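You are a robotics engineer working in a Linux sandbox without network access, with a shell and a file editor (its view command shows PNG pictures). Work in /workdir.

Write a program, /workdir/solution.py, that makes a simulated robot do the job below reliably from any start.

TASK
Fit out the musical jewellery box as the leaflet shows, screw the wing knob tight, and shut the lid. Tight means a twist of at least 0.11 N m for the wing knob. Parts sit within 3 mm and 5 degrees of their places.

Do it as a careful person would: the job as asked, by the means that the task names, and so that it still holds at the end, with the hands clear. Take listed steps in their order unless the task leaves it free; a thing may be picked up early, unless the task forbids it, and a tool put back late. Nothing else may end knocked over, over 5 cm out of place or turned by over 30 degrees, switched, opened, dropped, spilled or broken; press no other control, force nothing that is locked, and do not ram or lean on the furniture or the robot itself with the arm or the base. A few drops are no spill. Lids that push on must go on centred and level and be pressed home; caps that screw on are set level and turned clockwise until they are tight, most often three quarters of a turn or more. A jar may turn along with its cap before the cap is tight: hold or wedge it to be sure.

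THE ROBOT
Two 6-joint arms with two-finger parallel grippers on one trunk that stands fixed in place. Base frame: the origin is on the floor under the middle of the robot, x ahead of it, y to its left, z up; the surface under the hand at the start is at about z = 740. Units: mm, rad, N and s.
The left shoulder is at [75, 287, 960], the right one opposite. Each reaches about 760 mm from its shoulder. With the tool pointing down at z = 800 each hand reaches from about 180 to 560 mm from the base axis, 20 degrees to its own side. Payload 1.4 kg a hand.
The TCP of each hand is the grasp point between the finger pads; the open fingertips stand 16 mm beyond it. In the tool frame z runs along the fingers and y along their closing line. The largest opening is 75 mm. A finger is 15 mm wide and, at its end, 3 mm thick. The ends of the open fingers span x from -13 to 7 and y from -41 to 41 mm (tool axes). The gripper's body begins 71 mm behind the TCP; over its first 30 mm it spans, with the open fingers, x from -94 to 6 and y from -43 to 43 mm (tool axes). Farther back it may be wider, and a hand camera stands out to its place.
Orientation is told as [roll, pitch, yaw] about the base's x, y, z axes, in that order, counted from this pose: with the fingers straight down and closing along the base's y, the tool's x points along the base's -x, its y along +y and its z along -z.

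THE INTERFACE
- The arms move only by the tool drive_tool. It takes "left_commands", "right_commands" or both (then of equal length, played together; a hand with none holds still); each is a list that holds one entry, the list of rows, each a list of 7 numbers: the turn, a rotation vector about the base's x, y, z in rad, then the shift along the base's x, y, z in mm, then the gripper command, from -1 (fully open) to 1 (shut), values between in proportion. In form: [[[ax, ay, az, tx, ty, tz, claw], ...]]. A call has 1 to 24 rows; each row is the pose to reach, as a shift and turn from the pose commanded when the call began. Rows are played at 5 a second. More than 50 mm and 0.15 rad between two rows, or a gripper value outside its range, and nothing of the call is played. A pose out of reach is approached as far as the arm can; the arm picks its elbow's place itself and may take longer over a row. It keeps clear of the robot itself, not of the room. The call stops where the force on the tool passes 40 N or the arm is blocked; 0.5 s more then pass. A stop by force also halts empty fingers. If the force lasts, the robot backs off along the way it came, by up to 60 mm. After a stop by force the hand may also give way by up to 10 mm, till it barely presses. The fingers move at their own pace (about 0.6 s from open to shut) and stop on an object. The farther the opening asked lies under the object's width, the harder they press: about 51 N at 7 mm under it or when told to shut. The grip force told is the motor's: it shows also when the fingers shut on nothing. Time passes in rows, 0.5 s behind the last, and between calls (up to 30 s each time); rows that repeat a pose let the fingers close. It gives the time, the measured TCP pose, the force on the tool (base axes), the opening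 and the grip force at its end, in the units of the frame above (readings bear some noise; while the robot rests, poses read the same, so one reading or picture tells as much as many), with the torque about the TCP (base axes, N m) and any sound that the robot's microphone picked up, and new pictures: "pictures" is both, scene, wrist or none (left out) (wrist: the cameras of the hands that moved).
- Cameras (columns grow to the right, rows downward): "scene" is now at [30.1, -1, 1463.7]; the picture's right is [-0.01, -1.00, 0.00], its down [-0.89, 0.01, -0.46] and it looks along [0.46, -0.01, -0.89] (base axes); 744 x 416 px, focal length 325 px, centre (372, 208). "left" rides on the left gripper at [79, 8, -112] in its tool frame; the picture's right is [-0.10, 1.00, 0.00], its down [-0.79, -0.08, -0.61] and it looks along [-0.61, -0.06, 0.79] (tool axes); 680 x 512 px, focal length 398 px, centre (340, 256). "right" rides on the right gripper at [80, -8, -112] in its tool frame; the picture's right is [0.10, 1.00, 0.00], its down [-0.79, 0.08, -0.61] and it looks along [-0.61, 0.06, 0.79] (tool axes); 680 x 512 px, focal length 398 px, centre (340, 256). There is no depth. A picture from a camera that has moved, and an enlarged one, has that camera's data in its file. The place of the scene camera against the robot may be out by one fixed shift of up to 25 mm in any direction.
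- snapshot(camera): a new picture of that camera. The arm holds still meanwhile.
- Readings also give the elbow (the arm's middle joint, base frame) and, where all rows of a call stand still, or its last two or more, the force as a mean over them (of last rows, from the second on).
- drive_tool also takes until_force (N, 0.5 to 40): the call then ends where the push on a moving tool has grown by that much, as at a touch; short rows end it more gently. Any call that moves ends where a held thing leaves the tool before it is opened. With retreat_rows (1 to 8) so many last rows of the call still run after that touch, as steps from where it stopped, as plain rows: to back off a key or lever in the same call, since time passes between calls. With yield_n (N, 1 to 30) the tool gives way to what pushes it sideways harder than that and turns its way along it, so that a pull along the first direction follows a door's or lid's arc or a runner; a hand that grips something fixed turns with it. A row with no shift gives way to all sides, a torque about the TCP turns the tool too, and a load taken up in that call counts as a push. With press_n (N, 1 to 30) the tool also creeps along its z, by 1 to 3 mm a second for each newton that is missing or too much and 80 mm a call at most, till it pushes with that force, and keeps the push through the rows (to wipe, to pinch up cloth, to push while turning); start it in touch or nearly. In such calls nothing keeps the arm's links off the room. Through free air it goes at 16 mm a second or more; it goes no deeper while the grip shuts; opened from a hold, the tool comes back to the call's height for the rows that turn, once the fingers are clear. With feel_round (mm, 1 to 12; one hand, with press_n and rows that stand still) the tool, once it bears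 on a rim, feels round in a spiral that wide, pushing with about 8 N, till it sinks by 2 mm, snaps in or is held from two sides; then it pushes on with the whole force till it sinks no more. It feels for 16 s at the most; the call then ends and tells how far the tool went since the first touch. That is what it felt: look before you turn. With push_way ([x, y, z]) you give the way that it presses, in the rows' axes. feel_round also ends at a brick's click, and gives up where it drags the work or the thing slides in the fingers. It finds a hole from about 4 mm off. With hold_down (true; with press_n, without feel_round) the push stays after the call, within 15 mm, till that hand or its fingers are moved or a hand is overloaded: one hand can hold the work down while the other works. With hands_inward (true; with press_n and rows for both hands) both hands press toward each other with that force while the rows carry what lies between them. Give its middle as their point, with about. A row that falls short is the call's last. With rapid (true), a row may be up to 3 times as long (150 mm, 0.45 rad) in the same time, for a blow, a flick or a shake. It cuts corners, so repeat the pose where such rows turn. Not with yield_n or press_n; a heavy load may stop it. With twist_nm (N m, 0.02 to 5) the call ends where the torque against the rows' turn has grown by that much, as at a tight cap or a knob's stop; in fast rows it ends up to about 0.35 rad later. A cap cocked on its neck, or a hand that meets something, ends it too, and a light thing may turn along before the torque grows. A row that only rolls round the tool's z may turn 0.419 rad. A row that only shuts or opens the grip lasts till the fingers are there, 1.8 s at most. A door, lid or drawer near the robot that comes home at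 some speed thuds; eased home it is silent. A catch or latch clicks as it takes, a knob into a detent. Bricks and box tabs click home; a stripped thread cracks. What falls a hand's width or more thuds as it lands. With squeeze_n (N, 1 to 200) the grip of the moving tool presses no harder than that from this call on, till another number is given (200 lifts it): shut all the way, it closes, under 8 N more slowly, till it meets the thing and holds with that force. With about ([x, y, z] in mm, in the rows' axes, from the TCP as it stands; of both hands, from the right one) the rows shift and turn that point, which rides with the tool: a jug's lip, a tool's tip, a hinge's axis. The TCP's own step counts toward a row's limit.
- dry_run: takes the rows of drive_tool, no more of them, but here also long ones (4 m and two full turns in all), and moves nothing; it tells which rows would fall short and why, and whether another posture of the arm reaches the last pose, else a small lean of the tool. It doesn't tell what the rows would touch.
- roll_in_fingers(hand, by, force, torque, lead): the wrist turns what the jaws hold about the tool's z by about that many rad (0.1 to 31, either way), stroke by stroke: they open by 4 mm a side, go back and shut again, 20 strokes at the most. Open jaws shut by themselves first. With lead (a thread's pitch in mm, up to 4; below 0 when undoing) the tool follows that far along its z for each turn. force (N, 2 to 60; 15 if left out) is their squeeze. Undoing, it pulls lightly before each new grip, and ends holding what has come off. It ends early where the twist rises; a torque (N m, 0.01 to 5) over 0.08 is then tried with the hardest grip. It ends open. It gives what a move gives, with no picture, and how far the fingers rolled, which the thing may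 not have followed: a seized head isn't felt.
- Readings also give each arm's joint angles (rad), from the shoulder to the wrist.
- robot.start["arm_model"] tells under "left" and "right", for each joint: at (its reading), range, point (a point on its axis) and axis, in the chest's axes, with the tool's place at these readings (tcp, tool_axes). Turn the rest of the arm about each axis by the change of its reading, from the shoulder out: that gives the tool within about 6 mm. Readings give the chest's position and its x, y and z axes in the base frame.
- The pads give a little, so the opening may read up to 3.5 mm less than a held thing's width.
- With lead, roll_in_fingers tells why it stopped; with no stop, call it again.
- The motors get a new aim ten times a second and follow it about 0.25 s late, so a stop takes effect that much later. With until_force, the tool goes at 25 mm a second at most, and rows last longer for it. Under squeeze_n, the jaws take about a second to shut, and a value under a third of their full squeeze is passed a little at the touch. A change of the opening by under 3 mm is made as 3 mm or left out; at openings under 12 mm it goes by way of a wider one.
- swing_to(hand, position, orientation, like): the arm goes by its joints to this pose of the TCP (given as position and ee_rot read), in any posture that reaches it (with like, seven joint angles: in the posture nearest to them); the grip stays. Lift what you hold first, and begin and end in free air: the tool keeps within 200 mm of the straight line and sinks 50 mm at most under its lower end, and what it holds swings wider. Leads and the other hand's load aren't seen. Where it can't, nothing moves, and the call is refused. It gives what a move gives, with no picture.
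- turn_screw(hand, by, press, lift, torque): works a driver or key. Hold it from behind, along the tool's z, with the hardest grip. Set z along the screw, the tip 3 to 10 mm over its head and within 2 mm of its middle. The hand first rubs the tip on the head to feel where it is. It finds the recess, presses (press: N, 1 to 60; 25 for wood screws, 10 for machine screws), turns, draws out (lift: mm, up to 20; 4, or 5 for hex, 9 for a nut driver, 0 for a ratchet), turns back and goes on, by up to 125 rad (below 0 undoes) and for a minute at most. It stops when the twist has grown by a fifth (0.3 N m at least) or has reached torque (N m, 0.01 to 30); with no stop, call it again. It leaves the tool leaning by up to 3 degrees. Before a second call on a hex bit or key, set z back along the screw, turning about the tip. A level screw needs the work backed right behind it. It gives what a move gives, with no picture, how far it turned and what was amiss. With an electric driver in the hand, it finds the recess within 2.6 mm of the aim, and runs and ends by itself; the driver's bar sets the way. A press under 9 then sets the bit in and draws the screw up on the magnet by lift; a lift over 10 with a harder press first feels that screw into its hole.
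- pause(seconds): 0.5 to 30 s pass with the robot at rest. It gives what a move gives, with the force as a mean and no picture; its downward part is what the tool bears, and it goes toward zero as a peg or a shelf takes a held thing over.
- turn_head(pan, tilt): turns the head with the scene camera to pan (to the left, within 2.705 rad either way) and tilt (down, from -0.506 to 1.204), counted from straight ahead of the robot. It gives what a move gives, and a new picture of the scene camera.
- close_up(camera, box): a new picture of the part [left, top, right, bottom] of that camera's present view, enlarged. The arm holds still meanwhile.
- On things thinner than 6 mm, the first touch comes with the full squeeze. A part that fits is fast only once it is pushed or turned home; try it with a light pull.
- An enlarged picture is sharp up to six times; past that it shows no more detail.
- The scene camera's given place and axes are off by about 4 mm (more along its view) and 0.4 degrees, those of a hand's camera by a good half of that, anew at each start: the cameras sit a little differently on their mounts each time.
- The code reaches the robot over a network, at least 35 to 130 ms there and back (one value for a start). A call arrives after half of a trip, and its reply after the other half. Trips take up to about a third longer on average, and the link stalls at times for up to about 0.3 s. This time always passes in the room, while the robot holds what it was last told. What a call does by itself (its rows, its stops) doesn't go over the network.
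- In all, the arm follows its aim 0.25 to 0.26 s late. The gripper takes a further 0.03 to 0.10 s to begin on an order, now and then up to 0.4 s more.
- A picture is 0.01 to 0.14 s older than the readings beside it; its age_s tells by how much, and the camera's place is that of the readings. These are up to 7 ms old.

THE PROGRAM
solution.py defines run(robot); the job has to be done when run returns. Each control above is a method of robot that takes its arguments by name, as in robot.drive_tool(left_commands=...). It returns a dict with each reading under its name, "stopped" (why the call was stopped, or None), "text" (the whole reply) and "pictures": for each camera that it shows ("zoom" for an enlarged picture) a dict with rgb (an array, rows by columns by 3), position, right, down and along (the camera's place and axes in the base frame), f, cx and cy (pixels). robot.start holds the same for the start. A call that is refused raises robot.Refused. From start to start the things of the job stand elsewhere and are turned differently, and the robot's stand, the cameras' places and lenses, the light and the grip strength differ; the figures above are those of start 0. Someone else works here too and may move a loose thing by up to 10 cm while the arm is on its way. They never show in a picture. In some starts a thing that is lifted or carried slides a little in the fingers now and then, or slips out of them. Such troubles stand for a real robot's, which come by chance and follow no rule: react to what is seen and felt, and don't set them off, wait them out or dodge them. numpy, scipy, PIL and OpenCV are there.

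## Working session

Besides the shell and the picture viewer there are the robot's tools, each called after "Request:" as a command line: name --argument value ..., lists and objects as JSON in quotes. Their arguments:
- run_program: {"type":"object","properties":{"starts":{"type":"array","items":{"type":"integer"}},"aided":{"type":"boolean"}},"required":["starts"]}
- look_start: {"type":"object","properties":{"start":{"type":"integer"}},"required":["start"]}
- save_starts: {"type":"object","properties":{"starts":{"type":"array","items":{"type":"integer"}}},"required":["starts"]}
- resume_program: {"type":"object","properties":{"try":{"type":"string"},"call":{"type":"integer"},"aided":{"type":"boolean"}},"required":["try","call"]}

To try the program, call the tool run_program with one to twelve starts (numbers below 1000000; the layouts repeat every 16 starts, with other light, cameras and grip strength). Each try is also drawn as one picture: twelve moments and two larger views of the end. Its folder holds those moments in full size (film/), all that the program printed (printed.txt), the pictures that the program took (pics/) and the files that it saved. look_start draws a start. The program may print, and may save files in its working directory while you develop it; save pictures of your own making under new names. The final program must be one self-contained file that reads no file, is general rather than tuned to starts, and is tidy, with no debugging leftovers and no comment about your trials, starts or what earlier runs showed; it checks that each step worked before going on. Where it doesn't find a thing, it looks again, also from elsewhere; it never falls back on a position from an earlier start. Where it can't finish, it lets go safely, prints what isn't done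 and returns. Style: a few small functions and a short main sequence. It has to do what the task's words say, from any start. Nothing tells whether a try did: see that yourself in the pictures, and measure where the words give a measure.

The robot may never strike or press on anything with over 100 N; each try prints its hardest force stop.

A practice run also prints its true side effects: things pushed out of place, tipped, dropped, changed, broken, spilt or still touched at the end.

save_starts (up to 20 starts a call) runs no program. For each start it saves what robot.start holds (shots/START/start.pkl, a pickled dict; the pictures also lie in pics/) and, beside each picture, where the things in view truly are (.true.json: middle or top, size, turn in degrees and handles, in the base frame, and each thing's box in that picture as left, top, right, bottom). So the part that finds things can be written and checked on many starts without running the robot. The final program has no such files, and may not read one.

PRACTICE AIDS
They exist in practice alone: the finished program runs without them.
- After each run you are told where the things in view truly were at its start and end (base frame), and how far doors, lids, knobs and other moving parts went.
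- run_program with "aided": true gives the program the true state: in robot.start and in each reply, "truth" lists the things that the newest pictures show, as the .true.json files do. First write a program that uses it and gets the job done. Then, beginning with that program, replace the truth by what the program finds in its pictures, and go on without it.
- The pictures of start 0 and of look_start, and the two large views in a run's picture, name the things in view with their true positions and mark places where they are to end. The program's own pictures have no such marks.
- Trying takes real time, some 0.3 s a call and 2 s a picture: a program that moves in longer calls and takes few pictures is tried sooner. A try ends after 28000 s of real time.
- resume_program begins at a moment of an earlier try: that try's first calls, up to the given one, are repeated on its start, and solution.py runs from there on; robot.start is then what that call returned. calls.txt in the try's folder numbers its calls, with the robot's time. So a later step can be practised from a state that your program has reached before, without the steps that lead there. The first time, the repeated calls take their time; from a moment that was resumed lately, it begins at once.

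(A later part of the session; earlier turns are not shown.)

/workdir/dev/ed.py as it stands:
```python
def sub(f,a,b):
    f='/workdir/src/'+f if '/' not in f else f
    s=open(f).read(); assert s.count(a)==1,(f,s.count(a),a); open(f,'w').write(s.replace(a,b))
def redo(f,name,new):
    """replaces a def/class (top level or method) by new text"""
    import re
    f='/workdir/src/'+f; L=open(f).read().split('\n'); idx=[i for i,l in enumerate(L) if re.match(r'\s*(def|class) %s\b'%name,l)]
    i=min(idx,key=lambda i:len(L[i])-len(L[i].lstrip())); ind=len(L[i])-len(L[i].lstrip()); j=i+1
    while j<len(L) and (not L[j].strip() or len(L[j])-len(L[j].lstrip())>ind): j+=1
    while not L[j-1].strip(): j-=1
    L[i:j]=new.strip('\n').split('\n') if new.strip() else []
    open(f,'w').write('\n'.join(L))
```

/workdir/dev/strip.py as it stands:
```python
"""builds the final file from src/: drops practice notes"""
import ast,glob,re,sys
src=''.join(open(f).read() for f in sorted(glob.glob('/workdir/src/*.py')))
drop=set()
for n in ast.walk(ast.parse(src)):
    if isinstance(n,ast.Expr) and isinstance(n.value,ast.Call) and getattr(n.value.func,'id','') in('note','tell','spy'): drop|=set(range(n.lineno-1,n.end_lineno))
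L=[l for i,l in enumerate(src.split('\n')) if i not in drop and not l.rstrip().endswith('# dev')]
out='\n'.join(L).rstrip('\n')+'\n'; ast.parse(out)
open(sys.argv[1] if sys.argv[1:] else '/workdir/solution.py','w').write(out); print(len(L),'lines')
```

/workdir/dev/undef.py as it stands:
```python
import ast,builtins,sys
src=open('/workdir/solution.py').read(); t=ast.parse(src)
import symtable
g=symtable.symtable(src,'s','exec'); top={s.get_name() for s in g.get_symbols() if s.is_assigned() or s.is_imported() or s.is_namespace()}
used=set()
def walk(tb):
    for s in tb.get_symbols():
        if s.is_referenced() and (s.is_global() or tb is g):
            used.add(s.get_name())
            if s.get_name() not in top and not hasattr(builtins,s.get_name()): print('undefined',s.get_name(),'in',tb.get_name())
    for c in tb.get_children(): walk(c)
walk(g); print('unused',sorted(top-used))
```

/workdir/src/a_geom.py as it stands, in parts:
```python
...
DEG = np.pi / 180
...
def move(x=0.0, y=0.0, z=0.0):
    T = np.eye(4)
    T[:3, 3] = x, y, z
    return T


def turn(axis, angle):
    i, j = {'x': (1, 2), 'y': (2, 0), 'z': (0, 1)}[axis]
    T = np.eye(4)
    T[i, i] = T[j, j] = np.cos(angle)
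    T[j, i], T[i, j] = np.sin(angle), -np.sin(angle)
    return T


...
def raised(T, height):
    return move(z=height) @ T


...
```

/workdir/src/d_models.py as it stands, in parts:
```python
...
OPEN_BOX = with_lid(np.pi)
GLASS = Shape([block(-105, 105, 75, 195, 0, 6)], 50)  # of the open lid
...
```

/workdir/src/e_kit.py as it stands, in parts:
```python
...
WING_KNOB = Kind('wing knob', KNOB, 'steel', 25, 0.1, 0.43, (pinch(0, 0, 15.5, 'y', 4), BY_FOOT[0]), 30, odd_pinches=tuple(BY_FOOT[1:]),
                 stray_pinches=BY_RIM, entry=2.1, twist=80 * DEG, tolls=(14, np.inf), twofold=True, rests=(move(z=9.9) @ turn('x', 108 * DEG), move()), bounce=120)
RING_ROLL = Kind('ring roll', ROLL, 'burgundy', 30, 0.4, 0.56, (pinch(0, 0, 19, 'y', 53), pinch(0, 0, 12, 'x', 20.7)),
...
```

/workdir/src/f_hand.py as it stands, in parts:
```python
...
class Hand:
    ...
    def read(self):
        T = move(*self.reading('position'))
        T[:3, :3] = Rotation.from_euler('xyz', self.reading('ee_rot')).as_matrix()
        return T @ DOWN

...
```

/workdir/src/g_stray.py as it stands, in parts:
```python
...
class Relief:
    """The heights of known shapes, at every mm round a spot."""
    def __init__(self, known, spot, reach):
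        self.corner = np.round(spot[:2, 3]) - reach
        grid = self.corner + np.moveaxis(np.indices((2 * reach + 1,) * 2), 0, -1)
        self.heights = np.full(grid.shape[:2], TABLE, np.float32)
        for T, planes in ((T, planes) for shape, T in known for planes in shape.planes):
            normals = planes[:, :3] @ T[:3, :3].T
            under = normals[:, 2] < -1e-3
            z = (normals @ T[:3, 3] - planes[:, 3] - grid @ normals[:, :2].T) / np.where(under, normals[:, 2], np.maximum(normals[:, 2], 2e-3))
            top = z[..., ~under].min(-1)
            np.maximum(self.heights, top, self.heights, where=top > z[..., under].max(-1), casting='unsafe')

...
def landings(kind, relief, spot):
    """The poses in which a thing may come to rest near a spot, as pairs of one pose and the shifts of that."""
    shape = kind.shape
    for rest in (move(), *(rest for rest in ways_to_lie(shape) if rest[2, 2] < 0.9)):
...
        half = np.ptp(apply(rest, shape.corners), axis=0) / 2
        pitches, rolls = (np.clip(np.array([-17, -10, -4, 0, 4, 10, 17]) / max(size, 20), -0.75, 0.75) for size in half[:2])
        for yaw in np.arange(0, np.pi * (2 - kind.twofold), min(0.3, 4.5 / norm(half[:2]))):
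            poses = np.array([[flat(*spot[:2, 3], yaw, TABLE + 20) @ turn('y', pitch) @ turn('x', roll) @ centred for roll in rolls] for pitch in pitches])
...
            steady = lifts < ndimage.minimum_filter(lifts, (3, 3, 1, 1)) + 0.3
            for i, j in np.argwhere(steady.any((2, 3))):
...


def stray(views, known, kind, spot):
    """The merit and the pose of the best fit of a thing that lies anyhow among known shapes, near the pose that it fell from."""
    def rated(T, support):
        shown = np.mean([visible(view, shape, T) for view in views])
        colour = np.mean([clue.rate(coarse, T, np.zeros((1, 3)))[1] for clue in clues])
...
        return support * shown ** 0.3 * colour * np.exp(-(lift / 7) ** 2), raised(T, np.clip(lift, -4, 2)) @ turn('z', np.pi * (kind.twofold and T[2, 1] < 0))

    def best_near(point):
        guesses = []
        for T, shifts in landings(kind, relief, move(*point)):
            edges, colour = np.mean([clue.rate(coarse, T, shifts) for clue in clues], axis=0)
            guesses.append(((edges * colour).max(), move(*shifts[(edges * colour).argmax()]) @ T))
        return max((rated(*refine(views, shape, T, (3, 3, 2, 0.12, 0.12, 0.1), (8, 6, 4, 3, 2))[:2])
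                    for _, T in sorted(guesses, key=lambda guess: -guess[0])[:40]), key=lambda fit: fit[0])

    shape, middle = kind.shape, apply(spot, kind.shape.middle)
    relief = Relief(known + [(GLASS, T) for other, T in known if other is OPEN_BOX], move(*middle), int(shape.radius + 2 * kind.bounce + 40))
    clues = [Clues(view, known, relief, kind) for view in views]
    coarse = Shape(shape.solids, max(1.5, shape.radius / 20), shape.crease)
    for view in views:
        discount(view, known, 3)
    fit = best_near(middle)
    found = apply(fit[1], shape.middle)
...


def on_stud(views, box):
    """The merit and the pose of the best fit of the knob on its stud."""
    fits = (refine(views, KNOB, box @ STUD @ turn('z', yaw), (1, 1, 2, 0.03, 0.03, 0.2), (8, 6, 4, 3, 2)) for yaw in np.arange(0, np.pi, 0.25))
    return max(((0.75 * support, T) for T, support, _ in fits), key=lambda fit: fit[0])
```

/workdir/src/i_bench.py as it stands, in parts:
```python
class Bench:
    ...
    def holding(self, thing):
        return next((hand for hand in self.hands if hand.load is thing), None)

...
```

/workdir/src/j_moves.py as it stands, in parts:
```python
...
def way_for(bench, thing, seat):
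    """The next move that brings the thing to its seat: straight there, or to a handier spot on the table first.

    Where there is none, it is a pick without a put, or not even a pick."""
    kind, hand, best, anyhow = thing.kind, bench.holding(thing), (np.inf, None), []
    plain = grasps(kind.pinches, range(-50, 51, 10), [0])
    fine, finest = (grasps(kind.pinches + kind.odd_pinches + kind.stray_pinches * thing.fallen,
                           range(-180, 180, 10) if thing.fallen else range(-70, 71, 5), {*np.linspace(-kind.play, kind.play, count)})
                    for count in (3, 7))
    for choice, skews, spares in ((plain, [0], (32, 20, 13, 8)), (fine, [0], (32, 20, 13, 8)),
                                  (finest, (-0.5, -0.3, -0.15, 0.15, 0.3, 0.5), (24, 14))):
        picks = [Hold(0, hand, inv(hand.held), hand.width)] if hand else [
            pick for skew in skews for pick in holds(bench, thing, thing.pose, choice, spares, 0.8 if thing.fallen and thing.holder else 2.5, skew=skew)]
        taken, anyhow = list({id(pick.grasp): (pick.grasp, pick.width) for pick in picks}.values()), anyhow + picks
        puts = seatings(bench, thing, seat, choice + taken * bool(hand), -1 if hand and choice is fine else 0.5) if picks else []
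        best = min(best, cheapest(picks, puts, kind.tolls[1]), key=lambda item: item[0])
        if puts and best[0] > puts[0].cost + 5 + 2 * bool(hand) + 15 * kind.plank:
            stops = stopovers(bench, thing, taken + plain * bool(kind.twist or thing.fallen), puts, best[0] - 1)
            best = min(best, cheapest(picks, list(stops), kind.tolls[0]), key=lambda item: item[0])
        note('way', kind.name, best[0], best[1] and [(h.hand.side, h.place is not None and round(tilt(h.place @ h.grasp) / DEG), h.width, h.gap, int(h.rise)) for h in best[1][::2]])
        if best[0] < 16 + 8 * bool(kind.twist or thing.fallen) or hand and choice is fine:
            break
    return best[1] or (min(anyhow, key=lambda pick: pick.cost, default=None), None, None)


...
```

```bash
cd /workdir; python3 - <<'E'
exec(open('/workdir/dev/ed.py').read())
sub('e_kit.py',"twofold=True, rests=(move(z=9.9) @ turn('x', 108 * DEG), move()), bounce=120)","twofold=True, bounce=120,\n                 rests=(move(z=9.9) @ turn('x', 108 * DEG), move()))")
sub('g_stray.py',"""            z = (normals @ T[:3, 3] - planes[:, 3] - grid @ normals[:, :2].T) / np.where(under, normals[:, 2], np.maximum(normals[:, 2], 2e-3))
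""","""            slope = np.where(under, normals[:, 2], np.maximum(normals[:, 2], 2e-3))
            z = (normals @ T[:3, 3] - planes[:, 3] - grid @ normals[:, :2].T) / slope
""")
sub('g_stray.py',"""@ centred for roll in rolls] for pitch in pitches])""","""@ centred
                               for roll in rolls] for pitch in pitches])""")
sub('g_stray.py',"""        return support * shown ** 0.3 * colour * np.exp(-(lift / 7) ** 2), raised(T, np.clip(lift, -4, 2)) @ turn('z', np.pi * (kind.twofold and T[2, 1] < 0))""",
"""        rested = raised(T, np.clip(lift, -4, 2)) @ turn('z', np.pi * (kind.twofold and T[2, 1] < 0))
        return support * shown ** 0.3 * colour * np.exp(-(lift / 7) ** 2), rested""")
sub('g_stray.py',"""    relief = Relief(known + [(GLASS, T) for other, T in known if other is OPEN_BOX], move(*middle), int(shape.radius + 2 * kind.bounce + 40))""",
"""    glass = [(GLASS, T) for other, T in known if other is OPEN_BOX]
    relief = Relief(known + glass, move(*middle), int(shape.radius + 2 * kind.bounce + 40))""")
sub('g_stray.py',"""(8, 6, 4, 3, 2)) for yaw in np.arange(0, np.pi, 0.25))""","""(8, 6, 4, 3, 2))
            for yaw in np.arange(0, np.pi, 0.25))""")
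sub('j_moves.py',"""    kind, hand, best, anyhow = thing.kind, bench.holding(thing), (np.inf, None), []
""","""    kind, hand, best, anyhow = thing.kind, bench.holding(thing), (np.inf, None), []
    margin = 0.8 if thing.fallen and thing.holder else 2.5
""")
sub('j_moves.py',"choice, spares, 0.8 if thing.fallen and thing.holder else 2.5, skew=skew)]","choice, spares, margin, skew=skew)]")
E
cat src/g_stray.py | sed -n 1,130p; python3 dev/strip.py; python3 dev/undef.py; python3 -c "import solution"
```

```text
# ---------------------------------------------------------------- finding things that have fallen among others

class Relief:
    """The heights of known shapes, at every mm round a spot."""

    def __init__(self, known, spot, reach):
        self.corner = np.round(spot[:2, 3]) - reach
        grid = self.corner + np.moveaxis(np.indices((2 * reach + 1,) * 2), 0, -1)
        self.heights = np.full(grid.shape[:2], TABLE, np.float32)
        for T, planes in ((T, planes) for shape, T in known for planes in shape.planes):
            normals = planes[:, :3] @ T[:3, :3].T
            under = normals[:, 2] < -1e-3
            slope = np.where(under, normals[:, 2], np.maximum(normals[:, 2], 2e-3))
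            z = (normals @ T[:3, 3] - planes[:, 3] - grid @ normals[:, :2].T) / slope
            top = z[..., ~under].min(-1)
            np.maximum(self.heights, top, self.heights, where=top > z[..., under].max(-1), casting='unsafe')

    def cells(self, points):
        return tuple(np.moveaxis(np.clip(np.round(points[..., :2] - self.corner), 0, len(self.heights) - 1).astype(int), -1, 0))

    def lift(self, points):
        """How far the points have to be raised to rest on the relief."""
        return (self.heights[self.cells(points)] - points[:, 2]).max()

    def lifts(self, points, away):
        """The same for each of several sets of points, shifted along x and y in steps of 3 mm, up to so far either way."""
        windows = sliding_window_view(self.heights, (2 * away + 1,) * 2)[..., ::3, ::3]
        return (windows[self.cells(points - away)] - points[..., 2, None, None].astype(np.float32)).max(-3)


def discount(view, known, width):
    """Lets the known shapes hide things in the view, and masks their own edges by so many pixels."""
    view.blockers = view.blockers + [(shape, T, -1) for shape, T in known]
    drawn = np.zeros(view.mask.shape, bool)
    for shape, T in known:
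        _, _, uv, normal = outline(view, shape, T)
        for along in range(-3, 4):
            drawn[tuple((uv + along * normal[:, ::-1] * (1, -1)).round().astype(int).T[::-1])] = True
    view.mask = view.mask & ~ndimage.binary_dilation(drawn, iterations=width)


class Clues:
    """What a view shows, besides the known shapes, of a thing of some kind that lies on their relief."""

    def __init__(self, view, known, relief, kind):
        x, y = relief.corner + len(relief.heights) // 2
        self.plan, self.share = plan_of([view], area=(x - 240, x + 240, y - 240, y + 240)), kind.share
        self.colour = hues(self.plan)[kind.colour] | (kind.colour == 'steel')  # steel mirrors any colour
        self.plan.mask = ndimage.minimum_filter(self.plan.mask, 5)
        discount(self.plan, known, 2)
        mask, self.plan.mask, self.plan.blockers = self.plan.mask, np.ones_like(self.plan.mask), []
        edges = ndimage.maximum_filter(np.where(mask, edge_maps(self.plan.tone), UNSEEN), (1, 3, 3))
        self.edges = ndimage.gaussian_filter(edges, (0, 1, 1))
        self.cover = np.zeros(mask.shape)  # the height at which each ray meets the relief
        pixels = np.moveaxis(np.indices(mask.shape)[::-1], 0, -1)
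        for z in np.arange(TABLE + 4, relief.heights.max(), 3):
            self.cover[relief.heights[relief.cells(self.plan.on_level(pixels, z))].reshape(mask.shape) > z] = z

    def at(self, points):
        """The rows and columns of the points in the plan, and which of the points show."""
        col, row = np.moveaxis(np.clip(self.plan.project(points).round().astype(int), 0, self.plan.size - 1), -1, 0)
        return row, col, self.cover[row, col] < points[..., 2] + 2

    def rate(self, shape, T, shifts):
        """How well the edges, and how well the colour, bear out the shape at T under each of these shifts."""
        _, points, _, normal = outline(self.plan, shape, T)
        if len(points) < 10:
            return np.full(len(shifts), UNSEEN), np.ones(len(shifts))
        points, (sector, weight) = points[::1 + len(points) // 60], rarity(normal[::1 + len(points) // 60])
        row, col, shown = self.at(points + shifts[:, None])
        edges = np.average(np.where(shown, self.edges[sector, row, col], UNSEEN), 1, weight)
        row, col, shown = self.at(0.6 * points + 0.4 * apply(T, shape.middle) + shifts[:, None])
        return edges, 0.5 + 0.5 * np.minimum(1, ((self.colour[row, col] & shown).sum(1) + 1) / (self.share * shown.sum(1) + 1))


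def core(shape, rest, grain):
    """Points of a shape, drawn in from its sides as it lies in that way, so that it slips into tight openings."""
    points = shape.points[np.unique(np.round(shape.points / grain), axis=0, return_index=True)[1]]
    return points - (points - shape.middle) * np.minimum(2.5 * (1 - abs(rest[2, :3])) / (shape.high - shape.middle), 1)


def landings(kind, relief, spot):
    """The poses in which a thing may come to rest near a spot, as pairs of one pose and the shifts of that."""
    shape = kind.shape
    for rest in (move(), *(rest for rest in ways_to_lie(shape) if rest[2, 2] < 0.9)):
        centred, points = move(*-apply(rest, shape.middle)) @ rest, core(shape, rest, 4)
        half = np.ptp(apply(rest, shape.corners), axis=0) / 2
        pitches, rolls = (np.clip(np.array([-17, -10, -4, 0, 4, 10, 17]) / max(size, 20), -0.75, 0.75) for size in half[:2])
        for yaw in np.arange(0, np.pi * (2 - kind.twofold), min(0.3, 4.5 / norm(half[:2]))):
            poses = np.array([[flat(*spot[:2, 3], yaw, TABLE + 20) @ turn('y', pitch) @ turn('x', roll) @ centred
                               for roll in rolls] for pitch in pitches])
            lifts = relief.lifts(points @ poses[..., :3, :3].swapaxes(2, 3) + poses[..., None, :3, 3], kind.bounce)
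            steady = lifts < ndimage.minimum_filter(lifts, (3, 3, 1, 1)) + 0.3
            for i, j in np.argwhere(steady.any((2, 3))):
                yield poses[i, j], np.c_[3 * np.argwhere(steady[i, j]) - kind.bounce, lifts[i, j][steady[i, j]]]


def stray(views, known, kind, spot):
    """The merit and the pose of the best fit of a thing that lies anyhow among known shapes, near the pose that it fell from."""
    def rated(T, support):
        shown = np.mean([visible(view, shape, T) for view in views])
        colour = np.mean([clue.rate(coarse, T, np.zeros((1, 3)))[1] for clue in clues])
        lift = relief.lift(apply(T, core(shape, T, 1)))
        rested = raised(T, np.clip(lift, -4, 2)) @ turn('z', np.pi * (kind.twofold and T[2, 1] < 0))
        return support * shown ** 0.3 * colour * np.exp(-(lift / 7) ** 2), rested

    def best_near(point):
        guesses = []
        for T, shifts in landings(kind, relief, move(*point)):
            edges, colour = np.mean([clue.rate(coarse, T, shifts) for clue in clues], axis=0)
            guesses.append(((edges * colour).max(), move(*shifts[(edges * colour).argmax()]) @ T))
        return max((rated(*refine(views, shape, T, (3, 3, 2, 0.12, 0.12, 0.1), (8, 6, 4, 3, 2))[:2])
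                    for _, T in sorted(guesses, key=lambda guess: -guess[0])[:40]), key=lambda fit: fit[0])

    shape, middle = kind.shape, apply(spot, kind.shape.middle)
    glass = [(GLASS, T) for other, T in known if other is OPEN_BOX]
    relief = Relief(known + glass, move(*middle), int(shape.radius + 2 * kind.bounce + 40))
    clues = [Clues(view, known, relief, kind) for view in views]
    coarse = Shape(shape.solids, max(1.5, shape.radius / 20), shape.crease)
    for view in views:
        discount(view, known, 3)
    fit = best_near(middle)
    found = apply(fit[1], shape.middle)
    return max(fit, best_near(found), key=lambda fit: fit[0]) if abs(found - middle)[:2].max() > kind.bounce - 16 else fit


def on_stud(views, box):
    """The merit and the pose of the best fit of the knob on its stud."""
2470 lines
unused ['run']
```

```bash
cd /workdir; cat src/g_find.py
```

```text
# ---------------------------------------------------------------- finding things on the table

AREA = (130, 870, -700, 500)  # the part of the table that is searched: least and greatest x and y
SCALE = 1.25  # pixels to the mm in a plan


def plan_of(views, rise=0.0, area=AREA):
    """Joins views from one spot into a picture that looks straight down; unseen pixels are masked."""
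    x0, x1, y0, y1 = area
    eye, size = views[0].eye + (0, 0, rise), (int((y1 - y0) * SCALE), int((x1 - x0) * SCALE))
    picture = dict(rgb=np.zeros((*size[::-1], 3), np.uint8), f=SCALE * (eye[2] - TABLE), position=eye,
                   cx=SCALE * (y1 - eye[1]), cy=SCALE * (x1 - eye[0]),
                   right=(0, -1, 0), down=(-1, 0, 0), along=(0, 0, -1))
    ground = View(picture).on_level(np.mgrid[:size[0], :size[1]].T, TABLE)
    seen = np.zeros(len(ground), bool)
    for view in views:
        uv = view.project(ground - (0, 0, rise)).astype(np.float32)
        new = view.shows(ground - (0, 0, rise), 0) & ~seen
        warped = cv2.remap(view.rgb, uv.reshape(*size[::-1], 2), None, cv2.INTER_CUBIC)
        picture['rgb'].reshape(-1, 3)[new] = warped.reshape(-1, 3)[new]
        seen |= new
    plan = View(picture)
    plan.mask = seen.reshape(size[::-1])
    return plan


def hues(plan):
    """Masks of the pixels that have each colour of the kit, judged against the grey of the table around them."""
    light = plan.tone.mean(-1)
    slope = np.hypot(*np.gradient(cv2.GaussianBlur(light, (0, 0), 0.7)))
    detail = slope > max(0.02, 4.5 * np.median(slope[plan.mask]))
    plain = plan.mask & ~ndimage.maximum_filter(detail, 9) & (np.ptp(plan.tone, axis=2) < 0.3) & (light > 4.2)
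    usual = np.median(plan.tone[plain], axis=0)
    plain &= abs(light - usual.mean()) < 0.35
    weight = cv2.blur(plain.astype(np.float32), (251, 251))[..., None] + 0.05
    d = plan.tone - usual - cv2.blur((plan.tone - usual) * plain[..., None], (251, 251)) / weight
    light, red, yellow = d.mean(-1), d[..., 0] - d[..., 1], d[..., 1] - d[..., 2]
    found = dict(burgundy=(red > 0.45) & (yellow < 0.1), walnut=(red > 0.25) & (light < -0.25) & (yellow < 0.7),
                 cream=(light > 0.1) & (red < 0.13) & (yellow > 0.04) & (yellow < 0.3),
                 black=(light < -0.6) & (abs(red) < 0.2) & (abs(yellow) < 0.3),
                 brass=(yellow > np.clip(2 * red, 0.28, 0.65)) | ((light > 0.35) & (red > 0.06) & (yellow > 0.14)),
                 wood=(abs(light) < 0.6) & (red > 0.1) & (red < 0.35) & (yellow > 0.18) & (yellow < 0.6),
                 bare=plain, steel=detail & ndimage.minimum_filter((abs(red) < 0.12) & (abs(yellow) < 0.15), 9))
    return {name: mask & plan.mask for name, mask in found.items()}


def seeds(mask, width, share, count):
    """The middles of the patches, about that many mm wide, that hold at least that share of the mask."""
    size = int(width * SCALE / 3)
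    dense = cv2.resize(mask.astype(np.float32), None, fx=1 / 3, fy=1 / 3, interpolation=cv2.INTER_AREA)
    dense = cv2.GaussianBlur(dense, (0, 0), size / 3)
    peaks = np.argwhere((dense == ndimage.maximum_filter(dense, size)) & (dense > 0.6 * share))
    return [3 * p[::-1] + 1 for p in sorted(peaks, key=lambda p: -dense[tuple(p)])[:count]]


def sightings(plan, colour, kind, shape, rests, doubt=2.0):
    """The poses in which the plan shows this shape, best first, each with its merit; doubt is that of the height."""
    found, spread = [], (8, 8, doubt, 0.01, 0.01, 0.1)
    for rest in rests:
        corners = apply(rest, shape.corners)
        middle = (corners.min(0) + corners.max(0)) / 2
        lying = move(*-middle[:2]) @ rest
        centred = Shape([apply(lying, s) for s in shape.solids], max(1.0, shape.radius / 25), shape.crease)
        grain = max(0.9, centred.radius / 28)
        turns = np.arange(0, 180 if kind.twofold and rest[2, 2] > 0.9 else 360, 2.2 * grain / centred.radius / DEG) * DEG
        reaches = (round(2.5 * grain + 2), round(1.5 * grain + 2), round(grain + 2), 3, 2)
        for pixel in seeds(colour, kind.patch, kind.share, int(3 + 300 / kind.patch)):
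            x, y, _ = plan.on_level(pixel, TABLE + middle[2])[0]
            guesses = slide_onto(plan, centred, flat(x, y, 0), 0.6 * max(centred.radius, kind.patch), turns, grain, 5)
            fits = [refine([plan], centred, T, spread, reaches)[:2] for T in guesses]
            if kind.patch > 100:  # a big thing's fit may have caught on an edge beside the right one
                fits += [locate(plan, centred, T, spread, 8) for T, support in fits if support > 0.3]
            for T, support in sorted(fits, key=lambda fit: (UNSEEN - fit[1]) * visible(plan, centred, fit[0]))[:1]:
                shown = visible(plan, centred, T)
                if shown > 0.35 and colour[plan.silhouette(centred, T) & plan.mask].mean() > kind.share:
                    found.append((support * shown ** 0.2, flat(*T[:2, 3], heading(T), T[2, 3]) @ lying))
    return sorted(found, key=lambda item: -item[0])


def leaflet_behind(plan, box):
    """The pose of the leaflet's foot, which stands across the table beyond the box."""
    foot, x = Shape([LEAFLET.corners * (1, 0.3, 0.3)], step=5), apply(box, OPEN_BOX.corners)[:, 0].max()
    guesses = slide_onto(plan, foot, flat(x + 50, box[1, 3], 0), 150, np.arange(-105, -74, 2.5) * DEG, 4, 20)
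    fits = [refine([plan], foot, T, (8, 8, 1, 0.003, 0.003, 0.1))[:2] for T in guesses if T[0, 3] > x - 10]
    return max(fits, key=lambda fit: fit[1], default=[flat(x + 20, box[1, 3], -np.pi / 2)])[0]


def scene_views(link):
    """Enlarged views from the head that tile the table."""
    whole = View(link.call('turn_head', pan=0, tilt=1.0)['pictures']['scene'])
    uv = whole.project(np.array([(x, y, TABLE) for x in (AREA[0] + 40, AREA[1]) for y in AREA[2:]]))
    low, high = np.maximum(uv.min(0), 0), np.minimum(uv.max(0), whole.size)
    counts = np.ceil((high - low) / (whole.size * whole.f / 1200 - 2)).astype(int)
    cell = ((high - low) / counts / whole.size).max() * whole.size + 2
    corners = product(*(np.linspace(a, b, n) for a, b, n in zip(low, high - cell, counts)))
    return [View(link.call('close_up', camera='scene', box=[*corner, *(corner + cell)])['pictures']['zoom'])
            for corner in corners]


def head_view(link, points):
    """An enlarged view from the head that takes in these points."""
    whole = View(link.call('turn_head', pan=0, tilt=1.0)['pictures']['scene'])
    uv = whole.project(points)
    cell = min(1, ((np.ptp(uv, axis=0) + 40) / whole.size).max()) * whole.size
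    corner = np.clip((uv.min(0) + uv.max(0) - cell) / 2, 0, whole.size - cell)
    return View(link.call('close_up', camera='scene', box=[*corner, *(corner + cell)])['pictures']['zoom'])


def scene_plan(views, rise):
    """The plan of the table from the head's views, raised by that much, without the robot's dark stand."""
    plan = plan_of(views, rise)
    dark = (plan.tone[:, int(150 * SCALE):int(850 * SCALE)].mean(-1) < 4.3).mean(1) > 0.8
    dark[:int((AREA[1] - 270) * SCALE)] = False
    if dark.any():
        plan.mask[dark.argmax() - 3:, :int((AREA[3] + 510) * SCALE)] = False
    return plan


def ways_to_lie(shape):
    """The poses of a shape on each face of its convex hull, but its top, that it can come to rest on."""
    hull, rests = ConvexHull(shape.corners), []
    faces, numbers = np.unique(hull.equations.round(3), axis=0, return_inverse=True)
    a, b, c = shape.corners[hull.simplices].swapaxes(0, 1)
    areas = np.bincount(numbers, np.linalg.norm(np.cross(b - a, c - a), axis=1))
    for face in faces[(areas > 0.3 * areas.max()) & (faces[:, 2] < 0.5)]:
        rests.append(move(z=-face[3]))
        rests[-1][:3, :3] = Rotation.align_vectors([0, 0, -1], face[:3])[0].as_matrix()
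    return rests


def borne(T, things):
    """Whether the cover at T is as high as it has to be there: on the pegs of the rest, or else on the table."""
    return all((abs(apply(inv(rest.pose), T[:3, 3])[:2]) < (65, 30)).all() == (T[2, 3] > TABLE + 9)
               for rest in things if rest.kind is PARTS_REST and rest.pose is not None)


def find(plan, things):
    """Gives a pose to each thing without one that the plan shows; holders come before what lies on them."""
    colours, taken = hues(plan), np.zeros(plan.mask.shape, bool)
    for thing in sorted(things, key=lambda thing: (thing.pose is None, thing.fallen)):
        kind = thing.kind
        if thing.pose is None and thing.holder and thing.holder.pose is not None:
            thing.pose = thing.holder.pose @ thing.slot
        if thing.pose is None and kind is LEAFLET_KIND and things[0].pose is not None:
            thing.pose = leaflet_behind(plan, things[0].pose)
        if thing.pose is None and not thing.holder and kind.colour:
            shape = laden(thing, things)
            rests = [*kind.rests, *(ways_to_lie(shape) if thing.fallen else [])]
            found = sightings(plan, colours[kind.colour] & ~taken, kind, shape, rests)
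            thing.pose = next((T for merit, T in found if merit > kind.merit and (kind is not PLATE or borne(T, things))), None)
            for merit, T in found[:3]:
                if merit > 0.6 * kind.merit and all(norm((T - M)[:2, 3]) > 30 for M in thing.glimpses):
                    thing.glimpses += (T,)
        if thing.pose is not None and kind is not PARTS_REST:
            taken |= ndimage.maximum_filter(plan.silhouette(kind.shape, thing.pose), 5 if kind.colour == 'wood' else 11)
    return colours['bare'] | taken


def known_ground(plan, known, things):
    """Points of the table, among the things on it, with nothing unknown around them."""
    room = ndimage.distance_transform_edt(ndimage.binary_closing(known, iterations=8)) / SCALE
    points = np.array(list(product(range(260, 520, 20), range(-460, 420, 20))), float)
    hull = ConvexHull(np.vstack([apply(thing.pose, thing.kind.shape.corners)[:, :2] for thing in things])).equations
    col, row = plan.project(np.c_[points, np.full(len(points), TABLE)]).astype(int).T
    return points[(room[row, col] > 45) & ((points @ hull[:, :2].T + hull[:, 2]).max(1) < -15)]
```

```bash
cd /workdir; cp solution.py old/final_059.py; cp -r src old/src_059; md5sum solution.py
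```

```text
90abc87ab440bb0b6899b693e883edb6  solution.py
```

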